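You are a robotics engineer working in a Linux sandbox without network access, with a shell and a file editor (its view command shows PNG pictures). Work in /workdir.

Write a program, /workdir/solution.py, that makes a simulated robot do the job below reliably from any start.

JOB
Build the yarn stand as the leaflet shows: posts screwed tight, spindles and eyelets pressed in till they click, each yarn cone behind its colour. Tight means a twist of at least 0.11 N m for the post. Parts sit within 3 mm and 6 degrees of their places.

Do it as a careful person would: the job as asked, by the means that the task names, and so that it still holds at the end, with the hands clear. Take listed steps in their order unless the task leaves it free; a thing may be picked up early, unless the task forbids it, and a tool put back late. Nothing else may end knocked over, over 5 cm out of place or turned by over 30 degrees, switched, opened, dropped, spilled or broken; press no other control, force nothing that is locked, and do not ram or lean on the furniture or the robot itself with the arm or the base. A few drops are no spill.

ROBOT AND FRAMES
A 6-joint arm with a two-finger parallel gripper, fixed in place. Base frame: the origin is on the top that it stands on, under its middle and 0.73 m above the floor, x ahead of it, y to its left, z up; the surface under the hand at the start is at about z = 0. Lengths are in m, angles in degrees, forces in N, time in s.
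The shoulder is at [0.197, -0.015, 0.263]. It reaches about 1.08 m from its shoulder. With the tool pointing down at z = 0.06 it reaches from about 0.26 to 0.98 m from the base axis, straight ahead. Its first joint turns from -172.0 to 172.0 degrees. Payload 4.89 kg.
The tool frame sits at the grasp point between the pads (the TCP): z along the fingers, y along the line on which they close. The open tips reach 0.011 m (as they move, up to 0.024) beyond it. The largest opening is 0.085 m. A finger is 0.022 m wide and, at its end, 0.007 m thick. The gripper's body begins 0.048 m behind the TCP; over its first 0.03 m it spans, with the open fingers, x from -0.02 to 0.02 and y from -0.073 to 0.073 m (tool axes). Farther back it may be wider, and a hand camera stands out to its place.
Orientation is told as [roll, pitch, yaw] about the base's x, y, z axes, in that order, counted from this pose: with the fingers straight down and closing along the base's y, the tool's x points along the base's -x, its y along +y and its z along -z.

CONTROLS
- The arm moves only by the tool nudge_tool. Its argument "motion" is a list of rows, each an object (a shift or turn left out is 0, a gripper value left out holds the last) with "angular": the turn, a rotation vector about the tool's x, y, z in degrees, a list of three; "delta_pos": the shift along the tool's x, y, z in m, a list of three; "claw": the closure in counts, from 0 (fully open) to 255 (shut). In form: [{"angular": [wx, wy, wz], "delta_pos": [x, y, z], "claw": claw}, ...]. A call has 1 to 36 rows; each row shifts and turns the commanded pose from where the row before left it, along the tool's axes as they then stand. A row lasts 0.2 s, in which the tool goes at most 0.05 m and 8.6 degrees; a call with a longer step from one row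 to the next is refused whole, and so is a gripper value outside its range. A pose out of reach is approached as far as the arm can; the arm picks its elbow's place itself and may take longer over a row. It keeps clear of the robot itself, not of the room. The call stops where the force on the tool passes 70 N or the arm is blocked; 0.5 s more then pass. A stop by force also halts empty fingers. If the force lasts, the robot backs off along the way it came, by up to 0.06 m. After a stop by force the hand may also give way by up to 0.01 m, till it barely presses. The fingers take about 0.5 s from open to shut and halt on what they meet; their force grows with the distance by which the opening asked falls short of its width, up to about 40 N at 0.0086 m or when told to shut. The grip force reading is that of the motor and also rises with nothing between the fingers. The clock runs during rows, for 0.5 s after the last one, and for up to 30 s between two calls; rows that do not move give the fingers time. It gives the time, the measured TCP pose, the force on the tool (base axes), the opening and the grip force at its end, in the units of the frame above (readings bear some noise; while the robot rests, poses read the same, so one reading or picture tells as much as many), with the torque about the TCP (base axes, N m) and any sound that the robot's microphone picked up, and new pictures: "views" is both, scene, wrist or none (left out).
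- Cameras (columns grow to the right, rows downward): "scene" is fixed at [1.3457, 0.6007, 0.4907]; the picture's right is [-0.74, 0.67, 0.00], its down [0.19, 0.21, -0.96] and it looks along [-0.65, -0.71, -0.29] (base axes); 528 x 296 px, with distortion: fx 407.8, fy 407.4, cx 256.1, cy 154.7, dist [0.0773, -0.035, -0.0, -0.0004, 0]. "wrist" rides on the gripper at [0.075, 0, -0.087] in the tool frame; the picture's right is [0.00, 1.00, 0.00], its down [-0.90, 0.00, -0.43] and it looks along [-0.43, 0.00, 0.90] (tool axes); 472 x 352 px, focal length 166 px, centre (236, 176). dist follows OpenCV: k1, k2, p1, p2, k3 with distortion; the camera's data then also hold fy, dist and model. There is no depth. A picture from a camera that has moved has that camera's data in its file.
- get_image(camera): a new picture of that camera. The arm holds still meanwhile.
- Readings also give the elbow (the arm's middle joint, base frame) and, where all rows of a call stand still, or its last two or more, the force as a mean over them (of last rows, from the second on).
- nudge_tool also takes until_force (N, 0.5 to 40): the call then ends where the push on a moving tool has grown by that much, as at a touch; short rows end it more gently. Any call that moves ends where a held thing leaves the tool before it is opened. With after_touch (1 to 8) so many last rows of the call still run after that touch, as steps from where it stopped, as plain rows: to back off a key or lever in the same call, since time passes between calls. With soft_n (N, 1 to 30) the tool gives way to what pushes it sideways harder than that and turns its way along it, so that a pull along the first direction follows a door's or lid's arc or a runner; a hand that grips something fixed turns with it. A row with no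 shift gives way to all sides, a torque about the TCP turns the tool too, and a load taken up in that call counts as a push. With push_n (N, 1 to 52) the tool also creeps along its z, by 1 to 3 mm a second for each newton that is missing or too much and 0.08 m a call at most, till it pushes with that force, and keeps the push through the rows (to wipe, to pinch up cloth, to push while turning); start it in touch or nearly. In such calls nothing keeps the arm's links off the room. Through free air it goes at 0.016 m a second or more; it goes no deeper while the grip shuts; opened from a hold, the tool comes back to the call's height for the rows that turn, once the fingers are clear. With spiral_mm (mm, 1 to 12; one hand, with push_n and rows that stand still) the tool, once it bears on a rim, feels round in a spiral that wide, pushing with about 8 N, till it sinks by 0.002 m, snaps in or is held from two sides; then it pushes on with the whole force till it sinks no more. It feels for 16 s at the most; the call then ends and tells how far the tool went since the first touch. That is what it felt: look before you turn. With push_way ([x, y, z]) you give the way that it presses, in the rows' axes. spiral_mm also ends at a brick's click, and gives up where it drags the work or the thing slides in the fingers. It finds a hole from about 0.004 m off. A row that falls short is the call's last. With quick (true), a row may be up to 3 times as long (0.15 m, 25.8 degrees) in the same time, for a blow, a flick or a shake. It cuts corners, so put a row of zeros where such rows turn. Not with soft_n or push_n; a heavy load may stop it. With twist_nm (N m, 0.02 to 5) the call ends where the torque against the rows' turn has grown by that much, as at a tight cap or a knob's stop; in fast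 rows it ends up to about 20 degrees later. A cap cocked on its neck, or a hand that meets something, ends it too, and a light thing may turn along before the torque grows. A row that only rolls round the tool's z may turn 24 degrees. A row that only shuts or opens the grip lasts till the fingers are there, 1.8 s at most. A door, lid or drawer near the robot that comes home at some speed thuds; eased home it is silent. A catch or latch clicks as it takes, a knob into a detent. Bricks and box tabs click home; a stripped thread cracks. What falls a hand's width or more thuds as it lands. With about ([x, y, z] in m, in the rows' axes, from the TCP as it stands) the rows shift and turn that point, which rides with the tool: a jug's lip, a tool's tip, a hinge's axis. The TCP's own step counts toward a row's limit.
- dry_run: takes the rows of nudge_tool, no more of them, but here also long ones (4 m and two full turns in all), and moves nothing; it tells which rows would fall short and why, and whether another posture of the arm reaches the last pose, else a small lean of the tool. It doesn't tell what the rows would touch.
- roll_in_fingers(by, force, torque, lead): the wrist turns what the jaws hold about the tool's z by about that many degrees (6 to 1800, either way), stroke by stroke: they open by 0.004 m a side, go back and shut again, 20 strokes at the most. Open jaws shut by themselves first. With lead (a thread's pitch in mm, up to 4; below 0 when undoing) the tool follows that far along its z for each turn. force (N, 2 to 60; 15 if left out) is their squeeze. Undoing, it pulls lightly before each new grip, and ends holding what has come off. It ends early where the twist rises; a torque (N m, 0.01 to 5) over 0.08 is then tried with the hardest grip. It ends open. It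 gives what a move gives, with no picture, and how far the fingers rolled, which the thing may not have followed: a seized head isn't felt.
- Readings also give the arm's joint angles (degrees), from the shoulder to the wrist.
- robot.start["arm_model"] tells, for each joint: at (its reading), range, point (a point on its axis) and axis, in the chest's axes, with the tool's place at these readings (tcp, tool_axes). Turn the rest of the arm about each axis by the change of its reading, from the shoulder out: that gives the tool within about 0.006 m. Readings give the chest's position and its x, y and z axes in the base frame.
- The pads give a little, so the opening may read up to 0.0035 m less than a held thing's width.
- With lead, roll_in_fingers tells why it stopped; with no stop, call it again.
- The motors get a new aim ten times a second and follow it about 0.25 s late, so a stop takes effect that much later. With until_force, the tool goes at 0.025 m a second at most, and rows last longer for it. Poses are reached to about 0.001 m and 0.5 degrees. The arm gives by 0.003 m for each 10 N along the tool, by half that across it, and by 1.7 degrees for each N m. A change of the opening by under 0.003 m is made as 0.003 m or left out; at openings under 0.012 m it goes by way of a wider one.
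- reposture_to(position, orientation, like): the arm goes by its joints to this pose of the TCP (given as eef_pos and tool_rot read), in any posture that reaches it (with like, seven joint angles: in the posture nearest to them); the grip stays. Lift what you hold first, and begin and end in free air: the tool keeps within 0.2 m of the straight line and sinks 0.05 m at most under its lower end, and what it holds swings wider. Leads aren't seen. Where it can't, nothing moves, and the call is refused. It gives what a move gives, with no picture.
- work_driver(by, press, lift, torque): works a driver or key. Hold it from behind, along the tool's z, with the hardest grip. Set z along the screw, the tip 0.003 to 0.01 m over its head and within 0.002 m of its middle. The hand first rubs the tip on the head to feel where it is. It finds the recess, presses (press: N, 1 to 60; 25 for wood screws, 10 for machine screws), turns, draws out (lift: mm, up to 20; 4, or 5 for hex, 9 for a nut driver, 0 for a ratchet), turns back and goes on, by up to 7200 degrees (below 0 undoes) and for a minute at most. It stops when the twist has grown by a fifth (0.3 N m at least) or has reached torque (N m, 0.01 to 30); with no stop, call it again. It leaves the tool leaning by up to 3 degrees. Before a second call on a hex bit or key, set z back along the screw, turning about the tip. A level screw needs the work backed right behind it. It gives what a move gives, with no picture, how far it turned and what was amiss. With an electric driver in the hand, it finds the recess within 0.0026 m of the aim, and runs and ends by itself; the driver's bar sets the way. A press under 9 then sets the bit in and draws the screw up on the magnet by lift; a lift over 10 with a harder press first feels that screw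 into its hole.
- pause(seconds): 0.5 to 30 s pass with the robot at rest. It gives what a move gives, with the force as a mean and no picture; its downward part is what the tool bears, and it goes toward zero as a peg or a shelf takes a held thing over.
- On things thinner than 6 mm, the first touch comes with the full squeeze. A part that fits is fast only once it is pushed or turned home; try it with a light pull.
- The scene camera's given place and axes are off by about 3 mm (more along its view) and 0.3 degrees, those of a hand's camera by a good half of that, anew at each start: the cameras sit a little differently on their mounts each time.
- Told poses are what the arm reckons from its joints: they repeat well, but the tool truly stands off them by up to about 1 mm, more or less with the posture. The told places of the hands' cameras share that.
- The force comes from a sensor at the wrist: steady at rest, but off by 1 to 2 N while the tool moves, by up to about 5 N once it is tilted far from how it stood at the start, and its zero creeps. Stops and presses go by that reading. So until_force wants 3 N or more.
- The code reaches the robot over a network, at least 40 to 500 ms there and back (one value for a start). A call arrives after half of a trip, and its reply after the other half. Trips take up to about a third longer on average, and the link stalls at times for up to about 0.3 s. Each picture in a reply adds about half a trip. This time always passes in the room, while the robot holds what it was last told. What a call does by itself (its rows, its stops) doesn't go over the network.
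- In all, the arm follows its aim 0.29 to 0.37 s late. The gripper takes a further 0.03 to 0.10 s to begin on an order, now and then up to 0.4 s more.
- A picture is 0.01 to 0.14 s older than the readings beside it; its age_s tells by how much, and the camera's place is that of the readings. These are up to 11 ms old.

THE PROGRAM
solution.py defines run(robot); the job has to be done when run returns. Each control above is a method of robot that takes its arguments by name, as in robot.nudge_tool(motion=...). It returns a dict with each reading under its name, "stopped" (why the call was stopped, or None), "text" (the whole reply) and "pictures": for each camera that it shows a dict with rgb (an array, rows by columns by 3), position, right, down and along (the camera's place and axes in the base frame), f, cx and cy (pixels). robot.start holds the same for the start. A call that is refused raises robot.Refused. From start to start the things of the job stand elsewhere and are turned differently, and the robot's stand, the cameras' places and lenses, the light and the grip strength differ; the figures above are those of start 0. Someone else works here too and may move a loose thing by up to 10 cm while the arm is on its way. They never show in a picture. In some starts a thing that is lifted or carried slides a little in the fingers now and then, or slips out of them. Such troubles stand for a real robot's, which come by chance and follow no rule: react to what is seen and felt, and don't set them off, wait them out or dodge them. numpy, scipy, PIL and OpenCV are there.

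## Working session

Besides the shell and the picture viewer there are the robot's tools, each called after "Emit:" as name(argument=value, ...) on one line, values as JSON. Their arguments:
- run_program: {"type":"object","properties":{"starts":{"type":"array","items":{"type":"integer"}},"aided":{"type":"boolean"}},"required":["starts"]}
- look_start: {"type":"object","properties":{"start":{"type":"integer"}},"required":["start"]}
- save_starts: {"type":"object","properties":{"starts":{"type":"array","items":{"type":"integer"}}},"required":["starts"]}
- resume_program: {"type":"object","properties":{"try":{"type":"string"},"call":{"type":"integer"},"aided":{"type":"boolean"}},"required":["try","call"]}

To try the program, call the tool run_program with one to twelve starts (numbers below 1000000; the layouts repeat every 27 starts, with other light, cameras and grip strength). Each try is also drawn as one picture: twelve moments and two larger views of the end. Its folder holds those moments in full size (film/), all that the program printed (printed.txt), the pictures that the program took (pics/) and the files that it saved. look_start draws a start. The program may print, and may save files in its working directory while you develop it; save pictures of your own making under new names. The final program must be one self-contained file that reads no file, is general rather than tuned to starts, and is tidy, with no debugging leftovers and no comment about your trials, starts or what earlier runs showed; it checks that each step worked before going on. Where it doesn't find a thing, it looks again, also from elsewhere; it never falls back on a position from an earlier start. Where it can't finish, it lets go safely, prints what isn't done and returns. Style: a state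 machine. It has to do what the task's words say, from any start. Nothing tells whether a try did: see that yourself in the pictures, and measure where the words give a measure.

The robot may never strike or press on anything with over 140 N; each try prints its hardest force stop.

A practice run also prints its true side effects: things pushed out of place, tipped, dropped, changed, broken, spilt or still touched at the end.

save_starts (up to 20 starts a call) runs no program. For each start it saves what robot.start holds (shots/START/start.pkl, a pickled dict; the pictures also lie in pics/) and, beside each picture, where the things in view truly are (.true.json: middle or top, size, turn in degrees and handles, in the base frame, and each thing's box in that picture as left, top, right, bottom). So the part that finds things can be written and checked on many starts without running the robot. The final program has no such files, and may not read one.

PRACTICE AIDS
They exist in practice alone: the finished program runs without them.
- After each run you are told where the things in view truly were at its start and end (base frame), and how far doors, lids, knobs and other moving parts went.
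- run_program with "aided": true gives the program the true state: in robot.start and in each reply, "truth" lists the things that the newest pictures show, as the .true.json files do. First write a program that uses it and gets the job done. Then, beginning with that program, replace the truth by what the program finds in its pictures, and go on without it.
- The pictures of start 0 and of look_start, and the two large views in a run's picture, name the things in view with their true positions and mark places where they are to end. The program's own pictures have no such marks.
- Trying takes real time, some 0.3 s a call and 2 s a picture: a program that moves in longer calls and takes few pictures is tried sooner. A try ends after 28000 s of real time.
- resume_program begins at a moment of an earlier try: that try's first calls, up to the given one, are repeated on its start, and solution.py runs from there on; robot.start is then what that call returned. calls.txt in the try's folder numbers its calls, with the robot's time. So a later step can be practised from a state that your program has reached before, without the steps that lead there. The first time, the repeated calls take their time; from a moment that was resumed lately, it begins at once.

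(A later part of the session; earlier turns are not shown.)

```bash
cd /workdir/dev/src; cat a_geometry.py b_shapes.py
```

```text
"""Builds the yarn stand: posts, spindles, cone holders, yarn cones, guide bar, eyelets.

Every part is found with the hand camera by fitting a model of its shape to the edges in the
pictures. A state machine takes the parts through find, grasp, carry, fit and check, in the
order of the leaflet. Lengths are in m, angles in degrees, forces in N.
"""
import pickle  # DBG
from dataclasses import dataclass
from enum import Enum, auto
from functools import cached_property

import cv2
import numpy as np
from scipy.spatial.distance import cdist
from scipy.spatial.transform import Rotation

X, Y, Z = np.eye(3)


# ---------------------------------------------------------------- geometry

def unit(v):
    v = np.asarray(v, float)
    return v / np.maximum(np.linalg.norm(v, axis=-1, keepdims=True), 1e-12)


def turn(axis, degrees):
    return Rotation.from_rotvec(np.asarray(axis, float) * degrees, degrees=True).as_matrix()


def swing(a, b):
    """The least rotation that takes direction a to direction b."""
    axis = np.cross(a, b)
    if np.linalg.norm(axis) < 1e-9:
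        axis = np.cross(a, [0.6, 0.8, 0.1])
    return turn(unit(axis), angle(a, b))


def angle(a, b):
    return float(np.degrees(np.arccos(np.clip(unit(a) @ unit(b), -1, 1))))


def wrap(degrees):
    return (degrees + 180) % 360 - 180


def ramp(x, zero, one):
    return np.clip((x - zero) / (one - zero), 0, 1)


class Pose:
    """A rigid placement; calling it maps points from its own frame to the outer one."""

    def __init__(self, p=(0, 0, 0), R=np.eye(3)):
        self.p, self.R = np.array(p, float), np.array(R, float)

    def __call__(self, points):
        return np.asarray(points, float) @ self.R.T + self.p

    def __matmul__(self, other):
        return Pose(self(other.p), self.R @ other.R)

    @property
    def axis(self):
        return self.R[:, 2]

    def inverse(self):
        return Pose(-self.p @ self.R, self.R.T)

    def local(self, points):
        return (np.asarray(points, float) - self.p) @ self.R

    def shifted(self, shift):
        return Pose(self.p + shift, self.R)

    def stepped(self, step):
        """Shifted by step[:3] and turned by step[3:] (radians), both along its own axes."""
        return self @ Pose(step[:3], Rotation.from_rotvec(step[3:]).as_matrix())

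    def step_to(self, other):
        return np.r_[self.local(other.p), Rotation.from_matrix(self.R.T @ other.R).as_rotvec()]


def box_distance(points, low, high):
    """Signed distance of points from an axis-aligned box."""
    d = np.maximum(np.asarray(low) - points, points - np.asarray(high))
    return np.linalg.norm(np.maximum(d, 0), axis=-1) + np.minimum(d.max(axis=-1), 0)


def box_blocks(points, eye, low, high):
    """Which points an axis-aligned box hides from the eye."""
    way = eye - points
    way = np.where(np.abs(way) < 1e-9, 1e-9, way)
    a, b = (np.asarray(low) - points) / way, (np.asarray(high) - points) / way
    enter, leave = np.minimum(a, b).max(axis=-1), np.maximum(a, b).min(axis=-1)
    return (enter < leave) & (leave > 0.004) & (enter < 1)


def circle(centre, radius, count):
    """Points and tangents of a level circle."""
    t = (np.arange(count) + 0.5) * 2 * np.pi / count
    out = np.stack([np.cos(t), np.sin(t), 0 * t], axis=1)
    return np.asarray(centre) + radius * out, np.cross(Z, out)


def line(a, b, spacing):
    """Points and tangents of a straight edge."""
    a, b = np.asarray(a, float), np.asarray(b, float)
    count = max(2, int(round(np.linalg.norm(b - a) / spacing)))
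    t = (np.arange(count)[:, None] + 0.5) / count
    return a + t * (b - a), np.tile(unit(b - a), (count, 1))


def rectangle(low, high, z, spacing, corner=0.0):
    (x0, y0), (x1, y1) = low[:2], high[:2]
    return ([line((x0 + corner, y, z), (x1 - corner, y, z), spacing) for y in (y0, y1)]
            + [line((x, y0 + corner, z), (x, y1 - corner, z), spacing) for x in (x0, x1)])


def joined(pieces):
    return tuple(np.concatenate(column) for column in zip(*pieces))


# ---------------------------------------------------------------- the parts of the kit

class Round:
    """A solid of revolution about z, with its foot at the origin."""

    def __init__(self, name, outline, rims):
        self.name = name
        self.radii, self.heights = np.array(outline, float).T
        self.radius, self.height = self.radii.max(), self.heights[-1]
        self.rims = joined([circle((0, 0, h), r, int(np.clip(r * 2600, 12, 40))) for r, h in rims])
        levels = np.unique(np.r_[self.heights, np.arange(0, self.height, 0.012)])
        self.skin = np.concatenate([circle((0, 0, h), self.radius_at(h), 8)[0] for h in levels])

    def radius_at(self, h):
        return np.interp(h, self.heights, self.radii)

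    def distance(self, points):
        h = points[..., 2]
        side = np.hypot(points[..., 0], points[..., 1]) - self.radius_at(h)
        end = np.maximum(-h, h - self.height)
        outside = np.hypot(np.maximum(side, 0), np.maximum(end, 0))
        return outside + np.minimum(np.maximum(side, end), 0)

    def blocks(self, points, eye):
        way = unit(eye - points)
        nearest = np.sum((Z * self.height / 2 - points) * way, axis=1)
        reach = self.height / 2 + self.radius
        along = np.maximum(nearest[:, None] + np.linspace(-reach, reach, 48), 0.002)
        samples = points[:, None] + along[..., None] * way[:, None]
        return self.distance(samples).min(axis=1) < -0.0004

    def edges(self, eye):
        """Points and tangents of the rims and of the outline that show from the eye."""
        pieces = [self.rims]
        away, bearing = np.hypot(eye[0], eye[1]), np.arctan2(eye[1], eye[0])
        for r0, r1, h0, h1 in zip(self.radii, self.radii[1:], self.heights, self.heights[1:]):
            cosine = (r0 + (r1 - r0) / max(h1 - h0, 1e-6) * (eye[2] - h0)) / max(away, 1e-6)
            if h1 - h0 < 0.005 or abs(cosine) > 0.95:
                continue
            for side in (bearing + np.arccos(cosine), bearing - np.arccos(cosine)):
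                out = np.array([np.cos(side), np.sin(side), 0])
                spacing = max(0.003, self.height / 28)
                pieces.append(line(r0 * out + h0 * Z, r1 * out + h1 * Z, spacing))
        points, tangents = joined(pieces)
        shows = ~self.blocks(points, eye)
        return points[shows], tangents[shows]


class Box:
    """A block between two corners."""

    def __init__(self, low, high):
        self.low, self.high = np.array(low), np.array(high)

    def distance(self, points):
        return box_distance(points, self.low, self.high)

    def blocks(self, points, eye):
        return box_blocks(points, eye, self.low + 0.0005, self.high - 0.0005)


class Board(Box):
    """A flat box with marks on its top face, which lies at z = 0."""

    def __init__(self, name, low, high, marks=(), spacing=0.012):
        super().__init__(low, high)
        self.name, self.height = name, self.high[2] - self.low[2]
        self.top = joined(rectangle(low, high, 0, spacing) + list(marks))
        self.bottom = joined(rectangle(low, high, low[2], 1.5 * spacing))
        self.skin = np.concatenate([joined(rectangle(low, high, z, 0.007))[0] for z in (low[2], 0)])

    def edges(self, eye):
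        shows = ~self.blocks(self.bottom[0], eye)
        return joined([self.top, (self.bottom[0][shows], self.bottom[1][shows])])


POST_PLACES = (0.168, -0.168)                   # along the base and the bar, from their middle
CONE_PLACES = (0.105, 0.035, -0.035, -0.105)
LABEL_OFFSET = 0.050                            # from the row of holes to the colour labels
MAT_TOP, RACK_TOP, BASE_TOP = 0.008, 0.020, 0.030

BASE = Board(
    'base', (-0.1905, -0.043, -0.022), (0.1905, 0.067, 0),
    [circle((u, 0, 0), 0.004, 12) for u in CONE_PLACES]
    + [circle((u, 0, 0), 0.003, 10) for u in POST_PLACES]
    + [side for u in CONE_PLACES for side in rectangle(
        (u - 0.0305, LABEL_OFFSET - 0.012), (u + 0.0305, LABEL_OFFSET + 0.012), 0, 0.004, 0.003)],
    spacing=0.02)
BAR = Board(
    'guide bar', (-0.185, -0.015, -0.014), (0.185, 0.015, 0),
    [circle((u, 0, 0), 0.0063, 18) for u in CONE_PLACES]
    + [circle((u, 0, 0), 0.005, 14) for u in POST_PLACES], spacing=0.008)
POST = Round(
    'post', [(0.003, 0), (0.003, 0.0085), (0.0102, 0.0086), (0.0101, 0.1485), (0.0048, 0.1486),
             (0.0048, 0.1655), (0.0035, 0.1668)],
    [(0.0102, 0.0086), (0.010, 0.1483), (0.0048, 0.1488), (0.0035, 0.1668)])
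SPINDLE = Round(
    'spindle', [(0.004, 0), (0.004, 0.0109), (0.0059, 0.011), (0.0059, 0.091), (0.0035, 0.094)],
    [(0.0059, 0.011), (0.0035, 0.094)])
HOLDER = Round(
    'cone holder', [(0.022, 0), (0.022, 0.008), (0.0133, 0.0081), (0.0099, 0.038)],
    [(0.022, 0.001), (0.022, 0.008), (0.0098, 0.038), (0.0066, 0.038)])
CONE = Round(
    'yarn cone', [(0.0265, 0), (0.0272, 0.0045), (0.0236, 0.0405), (0.0188, 0.077), (0.0101, 0.0771),
                  (0.0094, 0.0847)],
    [(0.0272, 0.0045), (0.0185, 0.077), (0.0094, 0.0847), (0.0078, 0.0847)])
EYELET = Round(
    'eyelet', [(0.006, 0), (0.006, 0.0087), (0.0109, 0.0088), (0.0109, 0.0168), (0.0092, 0.019)],
    [(0.006, 0), (0.0027, 0), (0.0109, 0.0088), (0.0109, 0.0168), (0.0092, 0.019), (0.0028, 0.019)])


# ---------------------------------------------------------------- the hand

FULL_OPENING = 0.0851
DOWN = np.diag([-1.0, 1.0, -1.0])
CAMERA_MOUNT = Pose((0.075, 0, -0.087), np.array([[0, 1, 0], [-0.9026, 0, -0.4305],
                                                  [-0.4305, 0, 0.9026]]).T)


def tip_reach(opening):
    """How far the fingertips lie beyond the TCP."""
    sine = opening / 0.110 - 0.115
    return 0.055 * np.sqrt(1 - sine ** 2) - 0.0305


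BODY_BOXES = [((-0.020, -0.040, -0.100), (0.020, 0.040, -0.048)),        # the palm
              ((-0.030, -0.030, -0.130), (0.030, 0.030, -0.098)),
              ((-0.038, -0.016, -0.130), (0.038, 0.016, -0.098)),
              ((-0.052, -0.018, -0.116), (-0.028, 0.018, -0.079)),
              ((0.030, -0.012, -0.126), (0.075, 0.012, -0.100)),        # the camera and its bracket
              ((0.068, -0.030, -0.116), (0.101, 0.030, -0.080))]


def finger_boxes(opening):
    """Boxes in the tool frame that cover the fingers and their links, the tips first."""
    tip, inner = tip_reach(opening), opening / 2
    boxes = []
    for half, near, far, z0, z1 in ((0.011, inner, inner + 0.008, tip - 0.020, tip),
                                    (0.011, inner, inner + 0.013, tip - 0.040, tip - 0.020),
                                    (0.008, inner + 0.002, inner + 0.043, -0.055, tip - 0.040),
                                    (0.019, inner + 0.002, inner + 0.016, -0.055, tip - 0.049),
                                    (0.019, 0.010, 0.068 + 0.06 * opening, -0.095, -0.045)):
        boxes += [((-half, near, z0), (half, far, z1)), ((-half, -far, z0), (half, -near, z1))]
    return boxes


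def lattice(low, high, spacing=np.inf):
    """Points all through a box, its corners among them."""
    steps = [np.linspace(a, b, int((b - a) / spacing) + 2) for a, b in zip(low, high)]
    return np.array(np.meshgrid(*steps)).reshape(3, -1).T


def centred(grip, height):
    """A part's pose in the tool's frame, after the fingers have closed on it at that height."""
    hinge = grip @ Pose(height * Z)
    across = Y * np.sign(hinge.R[1, 1])
    axis = unit(hinge.axis * [1, 0, 1])
    hinge = Pose(hinge.p * [1, 0, 1], np.array([np.cross(across, axis), across, axis]).T)
    return hinge @ Pose(-height * Z)
```

```bash
cd /workdir/dev/src; cat c_vision.py d_search.py
```

```text
# ---------------------------------------------------------------- pictures

OPPONENT = np.array([[0.33, 0.34, 0.33], [1.1, -1.1, 0], [0.45, 0.45, -0.9]], np.float32)


class Camera:
    """The hand camera, and how it truly sits against the place that is told for it."""

    def __init__(self):
        self.error = Pose()
        self.gains = None

    def balance(self, rgb):
        """Takes the colour cast out, as judged from the bright, plain parts of the first view."""
        if self.gains is None:
            pixels = rgb.reshape(-1, 3).astype(np.float32)
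            top, low = pixels.max(axis=1), pixels.min(axis=1)
            plain = pixels[(low > 90) & (top < 245) & (top < 1.3 * low)]
            grey = np.median(plain / plain.mean(axis=1, keepdims=True), axis=0) if len(plain) else 1
            self.gains = np.float32(1 / grey)
        return rgb.astype(np.float32) * self.gains


class View:
    """One picture of the hand camera."""

    def __init__(self, picture, opening, camera):
        self.camera, self.opening = camera, opening
        axes = np.array([picture['right'], picture['down'], picture['along']], float).T
        self.told = Pose(picture['position'], Rotation.from_matrix(axes).as_matrix())
        self.tool = self.told @ CAMERA_MOUNT.inverse()
        self.focal, self.centre = picture['f'], np.array([picture['cx'], picture['cy']]) - 0.5
        self.rgb = camera.balance(picture['rgb'])
        self.size = np.array(self.rgb.shape[1::-1])
        self.contrast = cv2.GaussianBlur(self.rgb, (0, 0), 0.6) @ OPPONENT.T
        self.free = self.free_of_hand()

    @property
    def pose(self):
        return self.told @ self.camera.error

    def project(self, points, pose=None):
        q = (pose or self.pose).local(points)
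        return self.focal * q[..., :2] / np.maximum(q[..., 2:], 1e-3) + self.centre

    def free_of_hand(self):
        mask = np.ones(self.rgb.shape[:2], np.uint8)
        eye = CAMERA_MOUNT @ self.camera.error
        for box in BODY_BOXES[:1] + finger_boxes(self.opening):
            corners = np.round(self.project(lattice(*box), eye)).astype(np.int32)
            cv2.fillConvexPoly(mask, cv2.convexHull(corners), 0)
        mask[[0, 1, -2, -1], :] = mask[:, [0, 1, -2, -1]] = 0
        return cv2.erode(mask, np.ones((3, 3), np.uint8)).astype(np.float32)

    @staticmethod
    def sample(image, pixels):
        """Values of an image at pixels of any array shape; zero outside."""
        flat = np.clip(pixels.reshape(-1, 2), -9, 9999).astype(np.float32)
        rows = np.pad(flat, ((0, 1024 - len(flat) % 1024), (0, 0))).reshape(-1, 1024, 2)
        values = cv2.remap(image, rows, None, cv2.INTER_LINEAR)
        depth = image.shape[2:]
        return values.reshape((-1,) + depth)[:len(flat)].reshape(pixels.shape[:-1] + depth)

    def sees(self, points):
        return self.sample(self.free, self.project(points)) > 0.5

    @cached_property
    def colours(self):
        return colour_classes(cv2.GaussianBlur(self.rgb, (0, 0), 0.6))

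    @cached_property
    def gradients(self):
        """The products xx, xy and yy of the relative contrast gradient at each pixel."""
        level = cv2.GaussianBlur(self.contrast[..., 0], (0, 0), 2)[..., None] + 40
        gy, gx = (2 * g / level for g in np.gradient(self.contrast, axis=(0, 1)))
        products = np.stack([(gx * gx).sum(-1), (gx * gy).sum(-1), (gy * gy).sum(-1)], axis=-1)
        return cv2.GaussianBlur(products, (0, 0), 0.6)

    def edge_strength(self, points, tangents):
        """How clearly an edge runs through each point along its tangent, and whether it is seen."""
        pixels = self.project(points)
        tx, ty = np.moveaxis(unit(self.project(points + 1e-3 * tangents) - pixels), -1, 0)
        xx, xy, yy = np.moveaxis(self.sample(self.gradients, pixels), -1, 0)
        along = np.maximum(xx * tx * tx + 2 * xy * tx * ty + yy * ty * ty, 0)
        across = np.maximum(xx + yy - along, 0)
        seen = self.sample(self.free, pixels)
        return seen * ramp(np.sqrt(across) - np.sqrt(along), 0.01, 0.16), seen


def colour_classes(rgb):
    """For each pixel, how much it looks like the kit's materials, from 0 to 1."""
    r, g, b = np.moveaxis(np.log(rgb + 6), -1, 0)
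    warm, deep = r - g, g - b
    return {
        'green': ramp(warm, -0.12, -0.30) * ramp(deep, -0.02, 0.06),
        'wood': ramp(warm, 0.16, 0.28) * ramp(warm, 1.05, 0.85) * ramp(deep - warm, 0.2, 0.0)
        * ramp(deep, -0.04, 0.06),
        'tan': ramp(warm, 0.01, 0.06) * ramp(deep - warm, -0.03, 0.03) * ramp(deep, 0.05, 0.12)
        * ramp(deep, 0.85, 0.62),
        'white': ramp(np.hypot(warm, deep), 0.26, 0.14) * ramp(rgb.mean(axis=-1), 70, 120),
    }


def yarn_colour(views, points):
    """The name of the colour that the views show at these points."""
    pixels = np.concatenate([v.sample(v.rgb, v.project(points))[v.sees(points)] for v in views])
    if not len(pixels):
        return ''
    r, g, b = np.median(pixels, axis=0) + 6
    if max(r / g, g / b) > 1.5:
        return 'red' if r / g > g / b else 'yellow'
    return 'white' if g > 92 else 'black'


# ---------------------------------------------------------------- fitting shapes to edges

class EdgeMatch:
    """The edges that a view shows near those of a shape at a pose."""

    def __init__(self, view, shape, pose, others, reach):
        self.view = view
        eye = view.pose.p
        self.points, tangents = shape.edges(pose.local(eye))
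        world = pose(self.points)
        shows = view.sees(world)
        for other, other_pose in others:
            shows[shows] = ~other.blocks(other_pose.local(world[shows]), other_pose.local(eye))
        self.points, world = self.points[shows], world[shows]
        pixels = view.project(world)
        along = unit(view.project(world + 1e-4 * tangents[shows] @ pose.R.T) - pixels)
        self.normals = along[:, ::-1] * [1, -1]

        offsets = np.arange(-reach - 1, reach + 1.01, 0.5)
        across = pixels[:, None] + offsets[:, None] * self.normals[:, None]
        profile = sum(view.sample(view.contrast, across + s * along[:, None]) for s in (-1, 0, 1)) / 3
        level = profile[..., 0].mean(axis=1, keepdims=True) + 40
        slope = np.linalg.norm(profile[:, 2:] - profile[:, :-2], axis=-1) / level
        offsets = offsets[1:-1]
        left, middle, right = slope[:, :-2], slope[:, 1:-1], slope[:, 2:]
        peaks = np.where((middle >= left) & (middle > right), np.sqrt(middle), 0)
        best = np.argmax(peaks * np.exp(-0.5 * (offsets[1:-1] / (0.8 * reach)) ** 2), axis=1)
        pick = np.arange(len(best)), best
        bend = np.minimum(left[pick] - 2 * middle[pick] + right[pick], -1e-6)
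        self.offsets = offsets[best + 1] + np.clip(0.25 * (left[pick] - right[pick]) / bend, -0.3, 0.3)
        self.weights = ramp(peaks[pick] ** 2, 0.015, 0.07)
        self.targets = pixels + self.offsets[:, None] * self.normals

    def misses(self, pose, camera_error=None):
        """Distances in pixels between the shape's edges at that pose and the matched ones."""
        eye = self.view.told @ (camera_error or self.view.camera.error)
        return np.sum((self.view.project(pose(self.points), eye) - self.targets) * self.normals, axis=1)


def robust_step(misses, weights, start, spread, scale):
    """Minimises the robust sum of misses(x) with a Gaussian prior of that spread about zero."""
    x = np.array(start, float)
    free = np.flatnonzero(spread > 0)
    probe = 1e-5 * np.eye(len(x))[free]
    error = misses(x)
    slopes = np.stack([(misses(x + d) - error) / 1e-5 for d in probe], axis=1) * spread[free]
    change = np.zeros(len(free))
    for _ in range(5):
        w = weights * np.maximum(1 - ((error + slopes @ change) / scale) ** 2, 0) ** 2
        change = np.linalg.solve(slopes.T @ (w[:, None] * slopes) + np.eye(len(free)),
                                 -slopes.T @ (w * error) - x[free] / spread[free])
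    x[free] += change * spread[free]
    return x


def agreement(matches):
    """The share of the visible model edges that lie on an edge in the pictures."""
    hits = np.concatenate([m.weights * ramp(np.abs(m.offsets), 1.2, 0.4) for m in matches])
    return float(hits.sum() / (len(hits) + 8))


def fit(views, shape, prior, spread, others=(), reaches=(4, 3, 2, 1.5, 1.5), pivot=0.0, start=None):
    """Moves a shape onto the edges in the views. Gives its pose and the agreement, 0 to 1.

    spread tells how far it may be from the prior: along its x, y, z, and about them in degrees,
    turning about the point at the height pivot. others are shapes and poses that may hide it.
    """
    spread = np.r_[spread[:3], np.radians(spread[3:])]
    hinge, back = prior @ Pose(pivot * Z), Pose(-pivot * Z)
    x = np.zeros(6) if start is None else np.r_[start[:3], np.radians(start[3:])]
    for reach in reaches:
        matches = [EdgeMatch(v, shape, hinge.stepped(x) @ back, others, reach) for v in views]
        x = robust_step(lambda y: np.concatenate([m.misses(hinge.stepped(y) @ back) for m in matches]),
                        np.concatenate([m.weights for m in matches]), x, spread, 0.9 * reach)
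    pose = hinge.stepped(x) @ back
    return pose, agreement([EdgeMatch(v, shape, pose, others, 1.5) for v in views])


def calibrate(camera, views, base):
    """Finds the camera's mounting error together with the base's pose, from views all round it."""
    spread = np.r_[[0.003] * 3, np.radians([0.3] * 3), 0.01, 0.01, 0.0005, np.radians([0.1, 0.1, 3])]
    x = np.r_[Pose().step_to(camera.error), np.zeros(6)]
    for reach in (5, 4, 3, 2, 1.5, 1.5, 1.2):
        matches = [EdgeMatch(v, BASE, base.stepped(x[6:]), (), reach) for v in views]
        x = robust_step(
            lambda y: np.concatenate([m.misses(base.stepped(y[6:]), Pose().stepped(y[:6]))
                                      for m in matches]),
            np.concatenate([m.weights for m in matches]), x, spread, 0.9 * reach)
        camera.error = Pose().stepped(x[:6])
    base = base.stepped(x[6:])
    return base, agreement([EdgeMatch(v, BASE, base, (), 1.5) for v in views])


# ---------------------------------------------------------------- searching the pictures

def level_grid(centre, half, cell):
    steps = np.arange(-half, half, cell)
    x, y = np.meshgrid(centre[0] + steps, centre[1] + steps)
    return np.stack([x, y, np.zeros_like(x)], axis=-1)


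def from_above(views, colour, grid, z):
    """A colour class as it lies on a level plane, averaged over the views, and where it is seen."""
    total = count = 0
    for view in views:
        pixels = view.project(grid + z * Z)
        seen = view.sample(view.free, pixels)
        total, count = total + seen * view.sample(view.colours[colour], pixels), count + seen
    return total / np.maximum(count, 1e-3), count > 0.5


def find_boards(views, shape, z, centre, half, taken=None):
    """Rough level poses at which a wooden board of this shape shows, the likeliest first."""
    cell = 0.004
    grid = level_grid(centre, half, cell)
    wood, seen = from_above(views, 'wood', grid, z)
    if taken is not None:
        wood *= BASE.distance(taken.local(grid + taken.p[2] * Z)) > 0.004
    wood = np.float32(np.where(seen, wood, 0.25))
    patch = level_grid((cell / 2, cell / 2), 55.5 * cell, cell) - [cell / 2, cell / 2, 0]
    patch -= patch[55, 55]
    best, heading = np.full(wood.shape, -1.0), np.zeros(wood.shape)
    for yaw in np.arange(0, 360 if shape is BASE else 180, 2.0):
        local = patch @ turn(Z, yaw)
        off = shape.distance(local - Z * shape.height / 2)
        inside, around = off < 0, (off > 0.006) & (off < 0.024)
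        labels = (np.abs(local[..., 1] - LABEL_OFFSET) < 0.011) & (np.abs(local[..., 0]) < 0.135)
        kernel = inside / inside.sum() - around / around.sum()
        if shape is BASE:
            kernel = kernel - 0.5 * labels / labels.sum()
        score = cv2.filter2D(wood, -1, np.float32(kernel), borderType=cv2.BORDER_CONSTANT)
        heading[score > best] = yaw
        best = np.maximum(best, score)
    return [Pose(grid[i] + z * Z, turn(Z, heading[i])) for i in summits(best, 0.35, 15, 3)]


def summits(score, least, apart, count):
    """Indices of the highest peaks of a score map."""
    score, found = score.copy(), []
    while len(found) < count and score.max() > least:
        i, j = np.unravel_index(np.argmax(score), score.shape)
        found.append((i, j))
        score[max(i - apart, 0):i + apart + 1, max(j - apart, 0):j + apart + 1] = least
    return found




def colour_share(views, colour, points):
    """How much the points (in the last but one axis) look like a colour class, over all views."""
    total = count = 0
    for view in views:
        pixels = view.project(points)
        seen = view.sample(view.free, pixels)
        total = total + (seen * view.sample(view.colours[colour], pixels)).sum(axis=-1)
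        count = count + seen.sum(axis=-1)
    return total / np.maximum(count, 1)


def outline_score(views, shape, feet):
    """How well the views show the outline of a round shape standing at each of these feet."""
    total, count = np.zeros(len(feet)), np.zeros(len(feet))
    for view in views:
        eye = view.pose.p - feet
        rings = np.round(np.hypot(eye[:, 0], eye[:, 1]) / (0.15 * eye[0, 2]))
        in_sight = view.sees(feet + shape.height / 2 * Z) & (rings < 12)
        for ring in np.unique(rings[in_sight]):
            pick = np.flatnonzero(in_sight & (rings == ring))
            points, tangents = shape.edges(eye[0, 2] * np.array([0.15 * ring + 0.001, 0, 1]))
            every = len(points) // 40 + 1
            toward = unit(eye[pick] * [1, 1, 0])
            axes = np.stack([toward, np.cross(Z, toward), np.tile(Z, (len(pick), 1))], axis=1)
            strength, seen = view.edge_strength(feet[pick, None] + points[::every] @ axes,
                                                tangents[::every] @ axes)
            total[pick] += strength.mean(axis=1)
            count[pick] += seen.mean(axis=1)
    return total / (count + 0.3)


def colour_hint(views, shape, feet):
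    """How well the colours at and round these places suit a standing part of this shape."""
    return np.prod([ramp(colour_share(views, colour, feet[:, None] + points), zero, one)
                    for colour, points, zero, one in CUES[shape]], axis=0)


def find_standing(views, shape, centre, half):
    """Poses at which parts of this shape stand, each with its agreement, the likeliest first."""
    cell = 0.002 if shape.radius < 0.015 else 0.003
    grid = level_grid(centre, half, cell) + FOOT_HEIGHT[shape] * Z
    feet = grid.reshape(-1, 3)
    score = colour_hint(views, shape, feet)
    likely = score > max(0.1, np.sort(score)[-min(len(score), 12000)])
    score[~likely] = 0
    if likely.any():
        score[likely] = np.sqrt(score[likely]) * outline_score(views, shape, feet[likely])
    peaks = summits(score.reshape(grid.shape[:2]), 0.12, int(max(0.006, 0.6 * shape.radius) / cell), 20)
    found = [fit_resting(views, shape, Pose(grid[i])) for i in peaks]
    found.sort(key=lambda f: -f[1])
    distinct = []
    for pose, quality in found:
        if all(np.linalg.norm(pose.p - other.p) > 1.6 * shape.radius + 0.008 for other, _ in distinct):
            distinct.append((pose, quality))
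    return distinct


def fit_resting(views, shape, pose, others=()):
    """Fits a loose part. The bar and the holders may lie aslant on the edge of the mat."""
    if shape not in ASLANT:
        return fit(views, shape, pose, (0.003, 0.003, 0.0003, 0, 0, 0), others, (4, 3, 2, 1.5))
    spread, pivot, starts = ASLANT[shape]
    best = fit(views, shape, pose, spread, others, pivot=pivot)
    for start in starts:
        if 0.25 < best[1] < 0.75:
            best = max(best, fit(views, shape, pose, spread, others, pivot=pivot, start=start),
                       key=lambda f: f[1])
    if angle(best[0].axis, Z) < 10:
        level = Pose(best[0].p, swing(best[0].axis, Z) @ best[0].R)
        level = fit(views, shape, level, spread[:3] + (0, 0, spread[5]), others, (2, 1.5, 1.5))
        if level[1] > best[1] - 0.04:
            return level
    return best


def fit_in_hand(view, shape, grip, tips):
    """Fits a held part: as it was held, or as having slid or swung in the fingers."""
    prior, pivot, yaw = view.tool @ grip, tips + 0.008, 0.4 * (shape is BAR)
    kept = fit([view], shape, prior, (0.0006, 0.0003, 0.0008, 0.15, 0.5, yaw), (), (3, 2, 1.5, 1.5), pivot)
    starts = [(x, 0, z, 0, pitch, 0) for x, z, pitch in (
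        (0, 0, 0), (0, -0.006, 0), (0, 0.004, 0), (0.004, 0, 0), (-0.004, 0, 0), (0, 0, 6), (0, 0, -6))]
    slid = max((fit([view], shape, prior, (0.004, 0.0004, 0.006, 0.2, 6, yaw), (), (6, 4, 3, 2, 1.5, 1.5),
                    pivot, start) for start in starts), key=lambda f: f[1])
    print('   in hand kept %.2f slid %.2f' % (kept[1], slid[1]), prior.step_to(slid[0]) * [1000, 1000, 1000, 57.3, 57.3, 57.3])  # DBG
    return slid if slid[1] > kept[1] + 0.08 else kept


# For each such shape: the spread of its fit, the pivot, and other steps to start from.
ASLANT = {
    BAR: ((0.01, 0.004, 0.004, 8, 2, 2), -0.007,
          [(0, 0, 0, 18, 0, 0), (0, 0, 0, -18, 0, 0), (0.012, 0, 0, 0, 0, 0), (-0.012, 0, 0, 0, 0, 0)]),
    HOLDER: ((0.004, 0.004, 0.004, 8, 8, 0), 0.012,
             [(0, 0, 0, *turn(Z, heading) @ (17 * X)) for heading in range(0, 360, 60)]),
}
FOOT_HEIGHT = {POST: 0.0114, SPINDLE: 0.010, HOLDER: 0.004, CONE: 0.0084, EYELET: 0.0102}

# For each shape: a colour, points from its foot, and the shares of it that count as no and as yes.
CUES = {
    POST: [('tan', np.outer([0.03, 0.08, 0.13], Z), 0.4, 0.8)],
    SPINDLE: [('tan', circle(0.01 * Z, 0.010, 4)[0], 0.2, 0.5),
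              ('tan', np.outer([0.03, 0.06, 0.09], Z), 0.9, 0.5)],
    HOLDER: [('green', np.outer([0.005, 0.02], Z), 0.3, 0.7)],
    CONE: [('tan', circle(0.085 * Z, 0.009, 4)[0], 0.02, 0.25)],
    EYELET: [('tan', circle(0.01 * Z, 0.015, 4)[0], 0.05, 0.3),
             ('white', circle(0.019 * Z, 0.007, 4)[0], 0.3, 0.7)],
}
```

```bash
cd /workdir/dev/src; cat e_arm.py f_plan.py
```

```text
# ---------------------------------------------------------------- the arm

SHOULDER = np.array([0.06, 0, 0.263])
UPPER_ARM, FOREARM = 0.425, 0.392
SHORTEST_SPAN, LONGEST_SPAN = 0.15, 0.803       # from the shoulder to the forearm's end
ROLL_LIMIT = 166                                # of the last joint
GIVE = 0.0003                                   # of the arm along the tool, for each newton


def wrist_frame(tool):
    """The middle of the wrist, the axes of its first two joints, and the end of the forearm."""
    wrist = tool.p - 0.242 * tool.axis
    x, y, _ = wrist - SHOULDER
    first = np.arctan2(y, x) - np.arcsin(min(0.134 / np.hypot(x, y), 1))
    side = np.array([-np.sin(first), np.cos(first), 0])
    out = unit(np.cross(tool.axis, side))
    return wrist, side, out, wrist - 0.1 * out - 0.127 * side


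def posture(tool):
    """The first and the last joint angle, and the arm's span, at a tool pose."""
    _, side, out, end = wrist_frame(tool)
    ahead = -tool.R[:, 0]
    last = np.arctan2(np.cross(out, ahead) @ tool.axis, out @ ahead)
    return np.degrees(np.arctan2(-side[0], side[1])), np.degrees(last), np.linalg.norm(end - SHOULDER)


def link_balls(tool):
    """Centres and radii of balls that cover the arm at a tool pose, from the hand to the shoulder."""
    wrist, side, out, end = wrist_frame(tool)
    span, way = np.linalg.norm(end - SHOULDER), unit(end - SHOULDER)
    along = min((UPPER_ARM ** 2 - FOREARM ** 2 + span ** 2) / (2 * span), UPPER_ARM)
    elbow = SHOULDER + along * way + np.sqrt(UPPER_ARM ** 2 - along ** 2) * np.cross(way, side)
    links = [(tool.p - 0.135 * tool.axis, wrist, 0.040, 6), (wrist - 0.025 * tool.axis, wrist, 0.047, 2),
             (wrist, wrist - 0.125 * out, 0.047, 5), (end + 0.1 * side, end - 0.025 * side, 0.047, 5),
             (end, elbow, 0.045, 10), (elbow - 0.02 * side, elbow + 0.15 * side, 0.07, 4),
             (elbow + 0.13 * side, SHOULDER + 0.15 * side, 0.07, 9)]
    return (np.concatenate([np.linspace(a, b, count) for a, b, _, count in links]),
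            np.concatenate([[radius] * count for _, _, radius, count in links]))


def reachable(tool):
    _, last, span = posture(tool)
    return abs(last) < ROLL_LIMIT and SHORTEST_SPAN < span < LONGEST_SPAN


def within_reach(tool):
    """The pose, moved towards or away from the robot as far as it takes to be reached."""
    outward = unit((tool.p - SHOULDER) * [1, 1, 0])
    for _ in range(80):
        span = posture(tool)[2]
        if SHORTEST_SPAN < span < LONGEST_SPAN:
            break
        tool = tool.shifted(outward * (0.005 if span <= SHORTEST_SPAN else -0.005))
    return tool


def pointing(position, yaw, axis=-Z):
    return Pose(position, swing(-Z, axis) @ turn(Z, yaw) @ DOWN)


def yaw_of(tool):
    ahead = swing(tool.axis, -Z) @ -tool.R[:, 0]
    return np.degrees(np.arctan2(ahead[1], ahead[0]))


def between(a, b, stride=0.045, twist=8.0):
    """Poses on the way from a to b, turning the way round that the last joint allows."""
    (first_a, last_a, _), (first_b, last_b, _) = posture(a), posture(b)
    spin = wrap(first_b - first_a) - (last_b - last_a)
    spin += wrap(yaw_of(b) - yaw_of(a) - spin)
    count = int(max(np.linalg.norm(b.p - a.p) / stride,
                    (abs(spin) + 1.3 * angle(a.axis, b.axis)) / twist)) + 1
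    return [pointing(a.p + t * (b.p - a.p), yaw_of(a) + t * spin, unit(a.axis + t * (b.axis - a.axis)))
            for t in np.arange(1, count + 1) / count]


def rows_through(poses):
    steps = [a.step_to(b) for a, b in zip(poses, poses[1:])]
    return [{'delta_pos': s[:3].round(6).tolist(), 'angular': np.degrees(s[3:]).round(4).tolist()}
            for s in steps]


class Arm:
    """Moves the arm, and keeps its readings and the pose that it is commanded to (the aim)."""

    def __init__(self, robot):
        self.robot, self.camera, self.sounds = robot, Camera(), []
        self.read(robot.start)
        self.aim = self.pose
        self.shots = 0  # DBG

    def read(self, reply):
        attitude = Rotation.from_euler('xyz', reply['tool_rot'], degrees=True).as_matrix()
        self.pose = Pose(reply['eef_pos'], attitude @ DOWN)
        self.force = np.array(reply.get('mean force', reply['wrist_force']))
        self.torque = np.array(reply['ft_torque'])
        self.opening, self.roll = reply['opening'], reply['joint angles'][-1]
        self.stopped = reply['stopped']
        if reply.get('heard'):
            self.sounds.append(str(reply['heard']))
        self.time, self.squeeze = reply['time'], reply['grasp_force']  # DBG
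        if reply.get('heard') or (self.stopped and 'asked' not in self.stopped): print('   !', self.time, reply.get('heard'), self.stopped)  # DBG

    def look(self):
        reply = self.robot.get_image(camera='wrist')
        view = View(reply['pictures']['wrist'], self.opening, self.camera)
        self.shots += 1  # DBG
        view.number, view.truth = self.shots, reply.get('truth')  # DBG
        return view

    def follow(self, poses, opening=None, **options):
        """Runs through the poses, one row each. Tells whether it got to the end."""
        for first in range(0, len(poses), 36):
            part = poses[first:first + 36]
            rows = rows_through([self.aim] + part)
            if opening is not None:
                rows[0]['claw'] = self.claw(opening)
            self.read(self.robot.nudge_tool(motion=rows, **options))
            if self.stopped:
                self.aim = self.pose
                return False
            self.aim = part[-1]
        return True

    def move(self, goal, stride=0.045, **options):
        return self.follow(between(self.aim, goal, stride), **options)

    def feel(self, shift, force, stride=0.005):
        """Shifts the tool until it meets that force. Tells whether it met something."""
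        start = self.aim
        if self.move(start.shifted(shift), stride, until_force=force):
            return False
        if 'force on the tool changed' in self.stopped:
            way = unit(shift)
            self.aim = start.shifted(way * ((self.pose.p - start.p) @ way))
        return True

    def ease_aim(self, share=0.3):
        """In free air: draws the aim towards the measured pose, so that it can't drift away."""
        step = self.aim.step_to(self.pose)
        self.aim = self.pose if np.linalg.norm(step[:3]) > 0.004 else self.aim.stepped(share * step)

    def rest(self):
        self.read(self.robot.pause(seconds=0.5))

    def grip(self, opening):
        self.read(self.robot.nudge_tool(motion=[{'claw': self.claw(opening)}]))

    @staticmethod
    def claw(opening):
        return int(np.clip(round(255 * (1 - opening / FULL_OPENING)), 0, 255))

    def can_follow(self, waypoints):
        poses = [self.aim]
        for goal in waypoints:
            poses += between(poses[-1], goal, 0.15, 45)
        try:
            reply = self.robot.dry_run(motion=rows_through(poses[:37]))
        except self.robot.Refused as refusal:
            print('   dry run refused', refusal)  # DBG
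            return True
        if reply.get('would fall short'): print('   dry run', reply['text'][:300])  # DBG
        return not reply.get('would fall short')


# ---------------------------------------------------------------- keeping clear

TRAVEL_FLOOR = 0.125        # nothing that travels hangs lower, so it clears all but the posts
ROOMY = 0.04                # more room than this is no better
CLOSEST = 0.003             # less room than this is too little

# The robot's own plate, mast and column.
ROBOT = [Box((-0.14, -0.21, 0.06), (0.148, 0.135, 0.10)), Box((-0.12, -0.20, 0.1), (-0.06, -0.14, 1.3)),
         Box((-0.005, -0.065, 0.1), (0.125, 0.065, 0.33))]
# The rest is told in the kit's frame: on the table, under the middle of the base as it is laid out.
WALL, WINDOW = Box((-2, -1, -1), (2, -0.348, 2)), Box((-2, -1, 0.21), (2, -0.308, 2))
LEAFLET, LEAFLET_PLACE = Box((-0.218, -0.15, 0), (0.208, 0, 0.305)), Pose((0, -0.160, 0), turn(X, 29.5))
TABLE, MAT = Box((-2, -2, -1), (2, 2, 0)), Box((-0.37, -0.152, -1), (0.37, 0.166, MAT_TOP))
RACKS = [Box((u - 0.013, 0.022, -1), (u + 0.013, 0.121, RACK_TOP)) for u in (-0.245, -0.305)] + [
    Box((0.067, -0.121, -1), (0.163, -0.095, RACK_TOP)), Box((0.209, 0.102, -1), (0.362, 0.132, 0.019))]


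def nearest(points, solids):
    """The distance of each point from the nearest of some shapes at their poses."""
    return np.min([shape.distance(pose.local(points)) for shape, pose in solids], axis=0)


@dataclass
class Obstacles:
    points: np.ndarray      # all over the parts
    fixtures: list          # shapes and poses of the room and the robot
    ground: list            # shapes and poses of what parts rest on
    barred: list            # tool poses at which the arm has met something


class Load:
    """What moves with the tool: the hand at some opening, and a part at its place in the hand."""

    def __init__(self, opening, shape=None, grip=None):
        fingers = finger_boxes(opening)
        self.lows, self.highs = np.array(fingers + BODY_BOXES).transpose(1, 0, 2)
        self.tips = np.concatenate([lattice(*box) for box in fingers[:4]])
        self.bulk = np.concatenate([lattice(*box, 0.025) for box in fingers[4:] + BODY_BOXES])
        self.shape, self.grip = shape, grip
        self.front = self.tips if shape is None else np.concatenate([self.tips, grip(shape.skin)])

    def lowest(self, tool):
        return min(tool(self.front)[:, 2].min(), tool(self.bulk)[:, 2].min())

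    def clearance(self, tool, obstacles):
        """The least room round the arm, the hand and the part; the fingertips may be at the ground."""
        balls, radii = link_balls(tool)
        bulk = np.concatenate([balls[:28], tool(self.bulk)])
        sizes = np.r_[radii[:28], np.zeros(len(self.bulk))]
        local = tool.local(obstacles.points)
        near = local[(np.abs(local[:, 0] - 0.02) < 0.12) & (np.abs(local[:, 1]) < 0.115) & (local[:, 2] < 0.065)]
        gaps = [ROOMY,
                box_distance(near[:, None], self.lows, self.highs).min(initial=ROOMY),
                (cdist(obstacles.points, balls[:18]) - radii[:18]).min(initial=ROOMY),
                (nearest(bulk, obstacles.fixtures + obstacles.ground[:2]) - sizes).min(),
                nearest(tool(self.front), obstacles.fixtures).min(),
                (nearest(balls[28:], obstacles.fixtures[len(ROBOT):] or [(TABLE, Pose())]) - radii[28:]).min()]
        if self.shape is not None:
            part = tool @ self.grip
            gaps += [self.shape.distance(part.local(obstacles.points)).min(initial=ROOMY),
                     (self.shape.distance(part.local(balls[6:])) - radii[6:]).min()]
        for pose in obstacles.barred:
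            step = pose.step_to(tool)
            gaps.append(np.linalg.norm(step[:3]) + 0.1 * np.linalg.norm(step[3:]) - 0.02)
        return min(gaps)

    def ease(self, tool, obstacles):
        """Zero where the load may travel freely; below zero as it lacks room, height or reach."""
        span = posture(tool)[2]
        return (self.clearance(tool, obstacles) - ROOMY + 0.2 * min(self.lowest(tool) - TRAVEL_FLOOR, 0)
                + 2 * min(span - SHORTEST_SPAN, LONGEST_SPAN - span, 0))


SIDESTEPS = [0.025 * Z] + [0.025 * turn(Z, heading) @ turn(Y, lean) @ Z
                           for lean in (40, 90) for heading in range(0, 360, 45)]


def way_out(tool, load, obstacles):
    """Steps that lead from a pose to the nearest place from which the load may travel freely."""
    way, ease = [tool], load.ease(tool, obstacles)
    while ease < -0.001 and len(way) < 16:
        options = [way[-1].shifted(step) for step in SIDESTEPS]
        values = [load.ease(option, obstacles) for option in options]
        if max(values) < ease + 0.0005:
            break
        way.append(options[int(np.argmax(values))])
        ease = max(values)
    return way


def way_across(a, b, load, obstacles, depth=3):
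    """Waypoints between two poses, which bend the way round whatever is too near to it."""
    poses = between(a, b, 0.025, 10)[:-1]
    values = [load.ease(pose, obstacles) for pose in poses]
    if not depth or min(values, default=0) > -0.012:
        return []
    via = way_out(poses[int(np.argmin(values))], load, obstacles)[-1]
    return (way_across(a, via, load, obstacles, depth - 1) + [via]
            + way_across(via, b, load, obstacles, depth - 1))


def plan_route(start, goal, load, obstacles):
    """Poses, one for each row, from the start to the goal; None if there is no safe way."""
    def room(poses):
        return min(load.clearance(pose, obstacles) for pose in poses)

    least = room([start, goal])
    step = start.step_to(goal)
    if np.linalg.norm(step[:3]) < 0.03 and np.linalg.norm(step[3:]) < 0.2:
        direct = between(start, goal, 0.02)
        if room(direct) > least - 0.002:
            return direct
    out, into = way_out(start, load, obstacles), way_out(goal, load, obstacles)[::-1]
    route = out[1:]
    for waypoint in way_across(out[-1], into[0], load, obstacles) + into[:1]:
        route += route[-1:] + between((route or out)[-1], waypoint)
    route += into
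    print('   route %d+%d rows of %d, room %.3f ends %.3f' % (len(out), len(into), len(route), room(route), least))  # DBG
    return route if room(route) > min(least - 0.002, 0.012) else None


# ---------------------------------------------------------------- how each part is handled

@dataclass(frozen=True)
class Handling:
    tips: float         # height of the fingertips in the part's own frame when it is taken standing
    width: float        # the opening when it is held so
    squeeze: float      # how much less than its width is asked for
    seat: float         # height of its origin over the base's top when it is built in
    entry: float        # height over the seat at which it would land on the rim
    inside: float       # height over the seat below which it has surely entered
    pinches: tuple      # heights in its own frame at which it may be taken when it has fallen
    lying: tuple        # the angles of its axis to the upright at which it rests when it has fallen
    standing: tuple     # the angles from which it comes to stand when it is let go


HANDLING = {
    POST: Handling(0.115, 0.020, 1, -0.009, 0.009, 0.0070, (0.085, 0.11, 0.06), (90,), ()),
    SPINDLE: Handling(0.048, 0.012, 1, -0.012, 0.012, 0.0085, (0.055, 0.07, 0.04), (90,), ()),
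    HOLDER: Handling(0.018, 0.023, 0.008, 0, 0.082, 0.070, (0.026, 0.008), (112, 180), (0, 15, 30)),
    CONE: Handling(0.0545, 0.0405, 0.0055, 0.0085, 0.0735, 0.060, (0.055, 0.045), (96.5,), (0, 10)),
    BAR: Handling(-0.0115, 0.030, 1, 0.154, 0.018, 0.014, (), (), ()),
    EYELET: Handling(0.0106, 0.022, 1, 0.1452, 0.0088, 0.0066, (0.016, 0.013), (90, 180), (0, 6)),
}
STEEPEST = 62               # the tool's greatest lean


@dataclass
class Grasp:
    part: Pose          # the part, its y along the line on which the fingers close
    tool: Pose          # in the part's frame
    width: float        # the opening when it is held
    opening: float      # on the way in
    value: float = 0.0

    @property
    def pose(self):
        return self.part @ self.tool

    @property
    def pinch(self):
        """The height in the part's frame about which it would swing in the fingers."""
        return self.tool((0, 0, tip_reach(self.width) - 0.008))[2]


def spins(shape):
    """The turns about its own axis that leave a part as it was."""
    return [Pose(R=turn(Z, a)) for a in range(0, 360, 180 if shape is BAR else 10)]


def has_fallen(pose):
    return angle(pose.axis, Z) > 40


def merit(tool, load, obstacles, roll):
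    """How good a tool pose is, mainly as the room round it and along its way back."""
    if not (reachable(tool) and reachable(tool.shifted(0.04 * Z)) and angle(tool.axis, -Z) < STEEPEST):
        return -1.0
    room = load.clearance(tool, obstacles)
    if room > 0:
        room = min(room, *(load.clearance(tool.shifted(-d * tool.axis), obstacles) for d in (0.03, 0.07)))
    return min(room, 0.02) + 0.1 * room + 10 * min(room - CLOSEST, 0) - 1.5e-5 * abs(posture(tool)[1] - roll)


def standing_holds(thing):
    """Costs, tool poses in the part's frame and widths of the ways to hold a part that stands."""
    how = HANDLING[thing.shape]
    for tilt in (0, 7, -7, 14, -14, 21, -21, 28, -28, 35, -35):
        R = turn(Y, tilt) @ DOWN
        for along in (0, 0.02, -0.02, 0.05, -0.05) if thing.shape is BAR else (0,):
            touch = np.array([0, 0, tip_reach(how.width)])
            tips = np.array([along, 0, how.tips])
            if thing.shape in (BAR, EYELET):
                # So low a part is taken near the lower corner of the pads.
                touch[0] = np.clip(-tilt / 2500, -0.005, 0.005)
                tips[2] += (0.011 - abs(touch[0])) * abs(R[2, 0])
            yield 0.0003 * abs(tilt) + 0.06 * abs(along), Pose(tips - R @ touch, R), how.width


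def fallen_holds(thing):
    """The same for a part that has fallen. The less the tool is tilted to it, the sooner it stands."""
    shape = thing.shape
    pad = lattice((-0.011, 0, -0.06), (0.011, 0, 0), 0.001)
    for rank, pinch in enumerate(HANDLING[shape].pinches):
        for tilt in np.outer(np.arange(38, 160, 8), (1, -1)).ravel():
            R = turn(Y, tilt) @ DOWN
            tips = Pose(pinch * Z + 0.008 * R[:, 2], R)
            x, _, h = tips(pad).T
            radii = shape.radius_at(h) * (h > 0) * (h < shape.height)
            widest = np.argmax(radii ** 2 - x ** 2)
            if abs(x[widest]) < 0.002 and (abs(tilt) > 80 or h.min() > 0.002):
                width = 2 * radii[widest]
                cost = 0.0002 * (abs(tilt) - 38) + 0.001 * rank + 0.002 * (tilt < 0)
                yield cost, tips @ Pose(-tip_reach(width) * Z), width


def plan_grasps(thing, obstacles, roll):
    """Ways to take a part, the best first."""
    if has_fallen(thing.pose):
        holds, poses = fallen_holds(thing), [thing.pose @ spin for spin in spins(thing.shape)]
        if angle(thing.pose.axis, Z) < 150:
            level = unit(np.cross(thing.pose.axis, Z))
            poses = [Pose(thing.pose.p, np.array([np.cross(y, thing.pose.axis), y, thing.pose.axis]).T)
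                     for y in (level, -level)]
    else:
        holds, poses = standing_holds(thing), [thing.pose @ spin for spin in spins(thing.shape)]
    options = sorted(((cost + 0.009 - spare, tool, width, width + 2 * spare + 0.002)
                      for cost, tool, width in holds for spare in (0.009, 0.0045, 0.0025)), key=lambda o: o[0])
    grasps = []
    for cost, tool, width, opening in options:
        if sum(g.value > 0.018 - cost for g in grasps) >= 2:
            break
        load, shut = Load(opening), Load(width)
        for pose in poses:
            grasp = Grasp(pose, tool, width, opening)
            tips = np.concatenate([grasp.pose(load.tips), grasp.pose(shut.tips)])
            sunk = max(0.0014 - nearest(tips, obstacles.ground).min(), 0)
            grasp.tool = tool.shifted(sunk * pose.R[2])
            eye, middle = grasp.pose(CAMERA_MOUNT.p), pose(grasp.pinch * Z[None])
            deep = middle[0, 2] - tips[:, 2].min() - sunk
            if deep > 0.0035 and not any(shape.blocks(place.local(middle), place.local(eye))[0]
                                         for shape, place in obstacles.fixtures):
                grasp.value = merit(grasp.pose, load, obstacles, roll) - cost
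                grasps.append(grasp)
    return sorted((g for g in grasps if g.value > -0.06), key=lambda g: -g.value)


def plan_placing(seat, shape, grip, opening, obstacles, roll):
    """The turns of a held part about its seat's axis, first those that leave the hand most room."""
    load, entry = Load(opening), HANDLING[shape].entry

    def value(spin):
        tool = seat @ spin @ grip.inverse()
        above = tool.shifted((entry + 0.02) * Z)
        return (merit(tool, load, obstacles, roll) - (not reachable(above))
                + min(load.clearance(above, obstacles) - 0.02, 0))

    ranked = sorted(((value(spin), i, spin) for i, spin in enumerate(spins(shape))), reverse=True)
    print('   placing value %.4f' % ranked[0][0])  # DBG
    return [spin for worth, _, spin in ranked if worth > -0.06]
```

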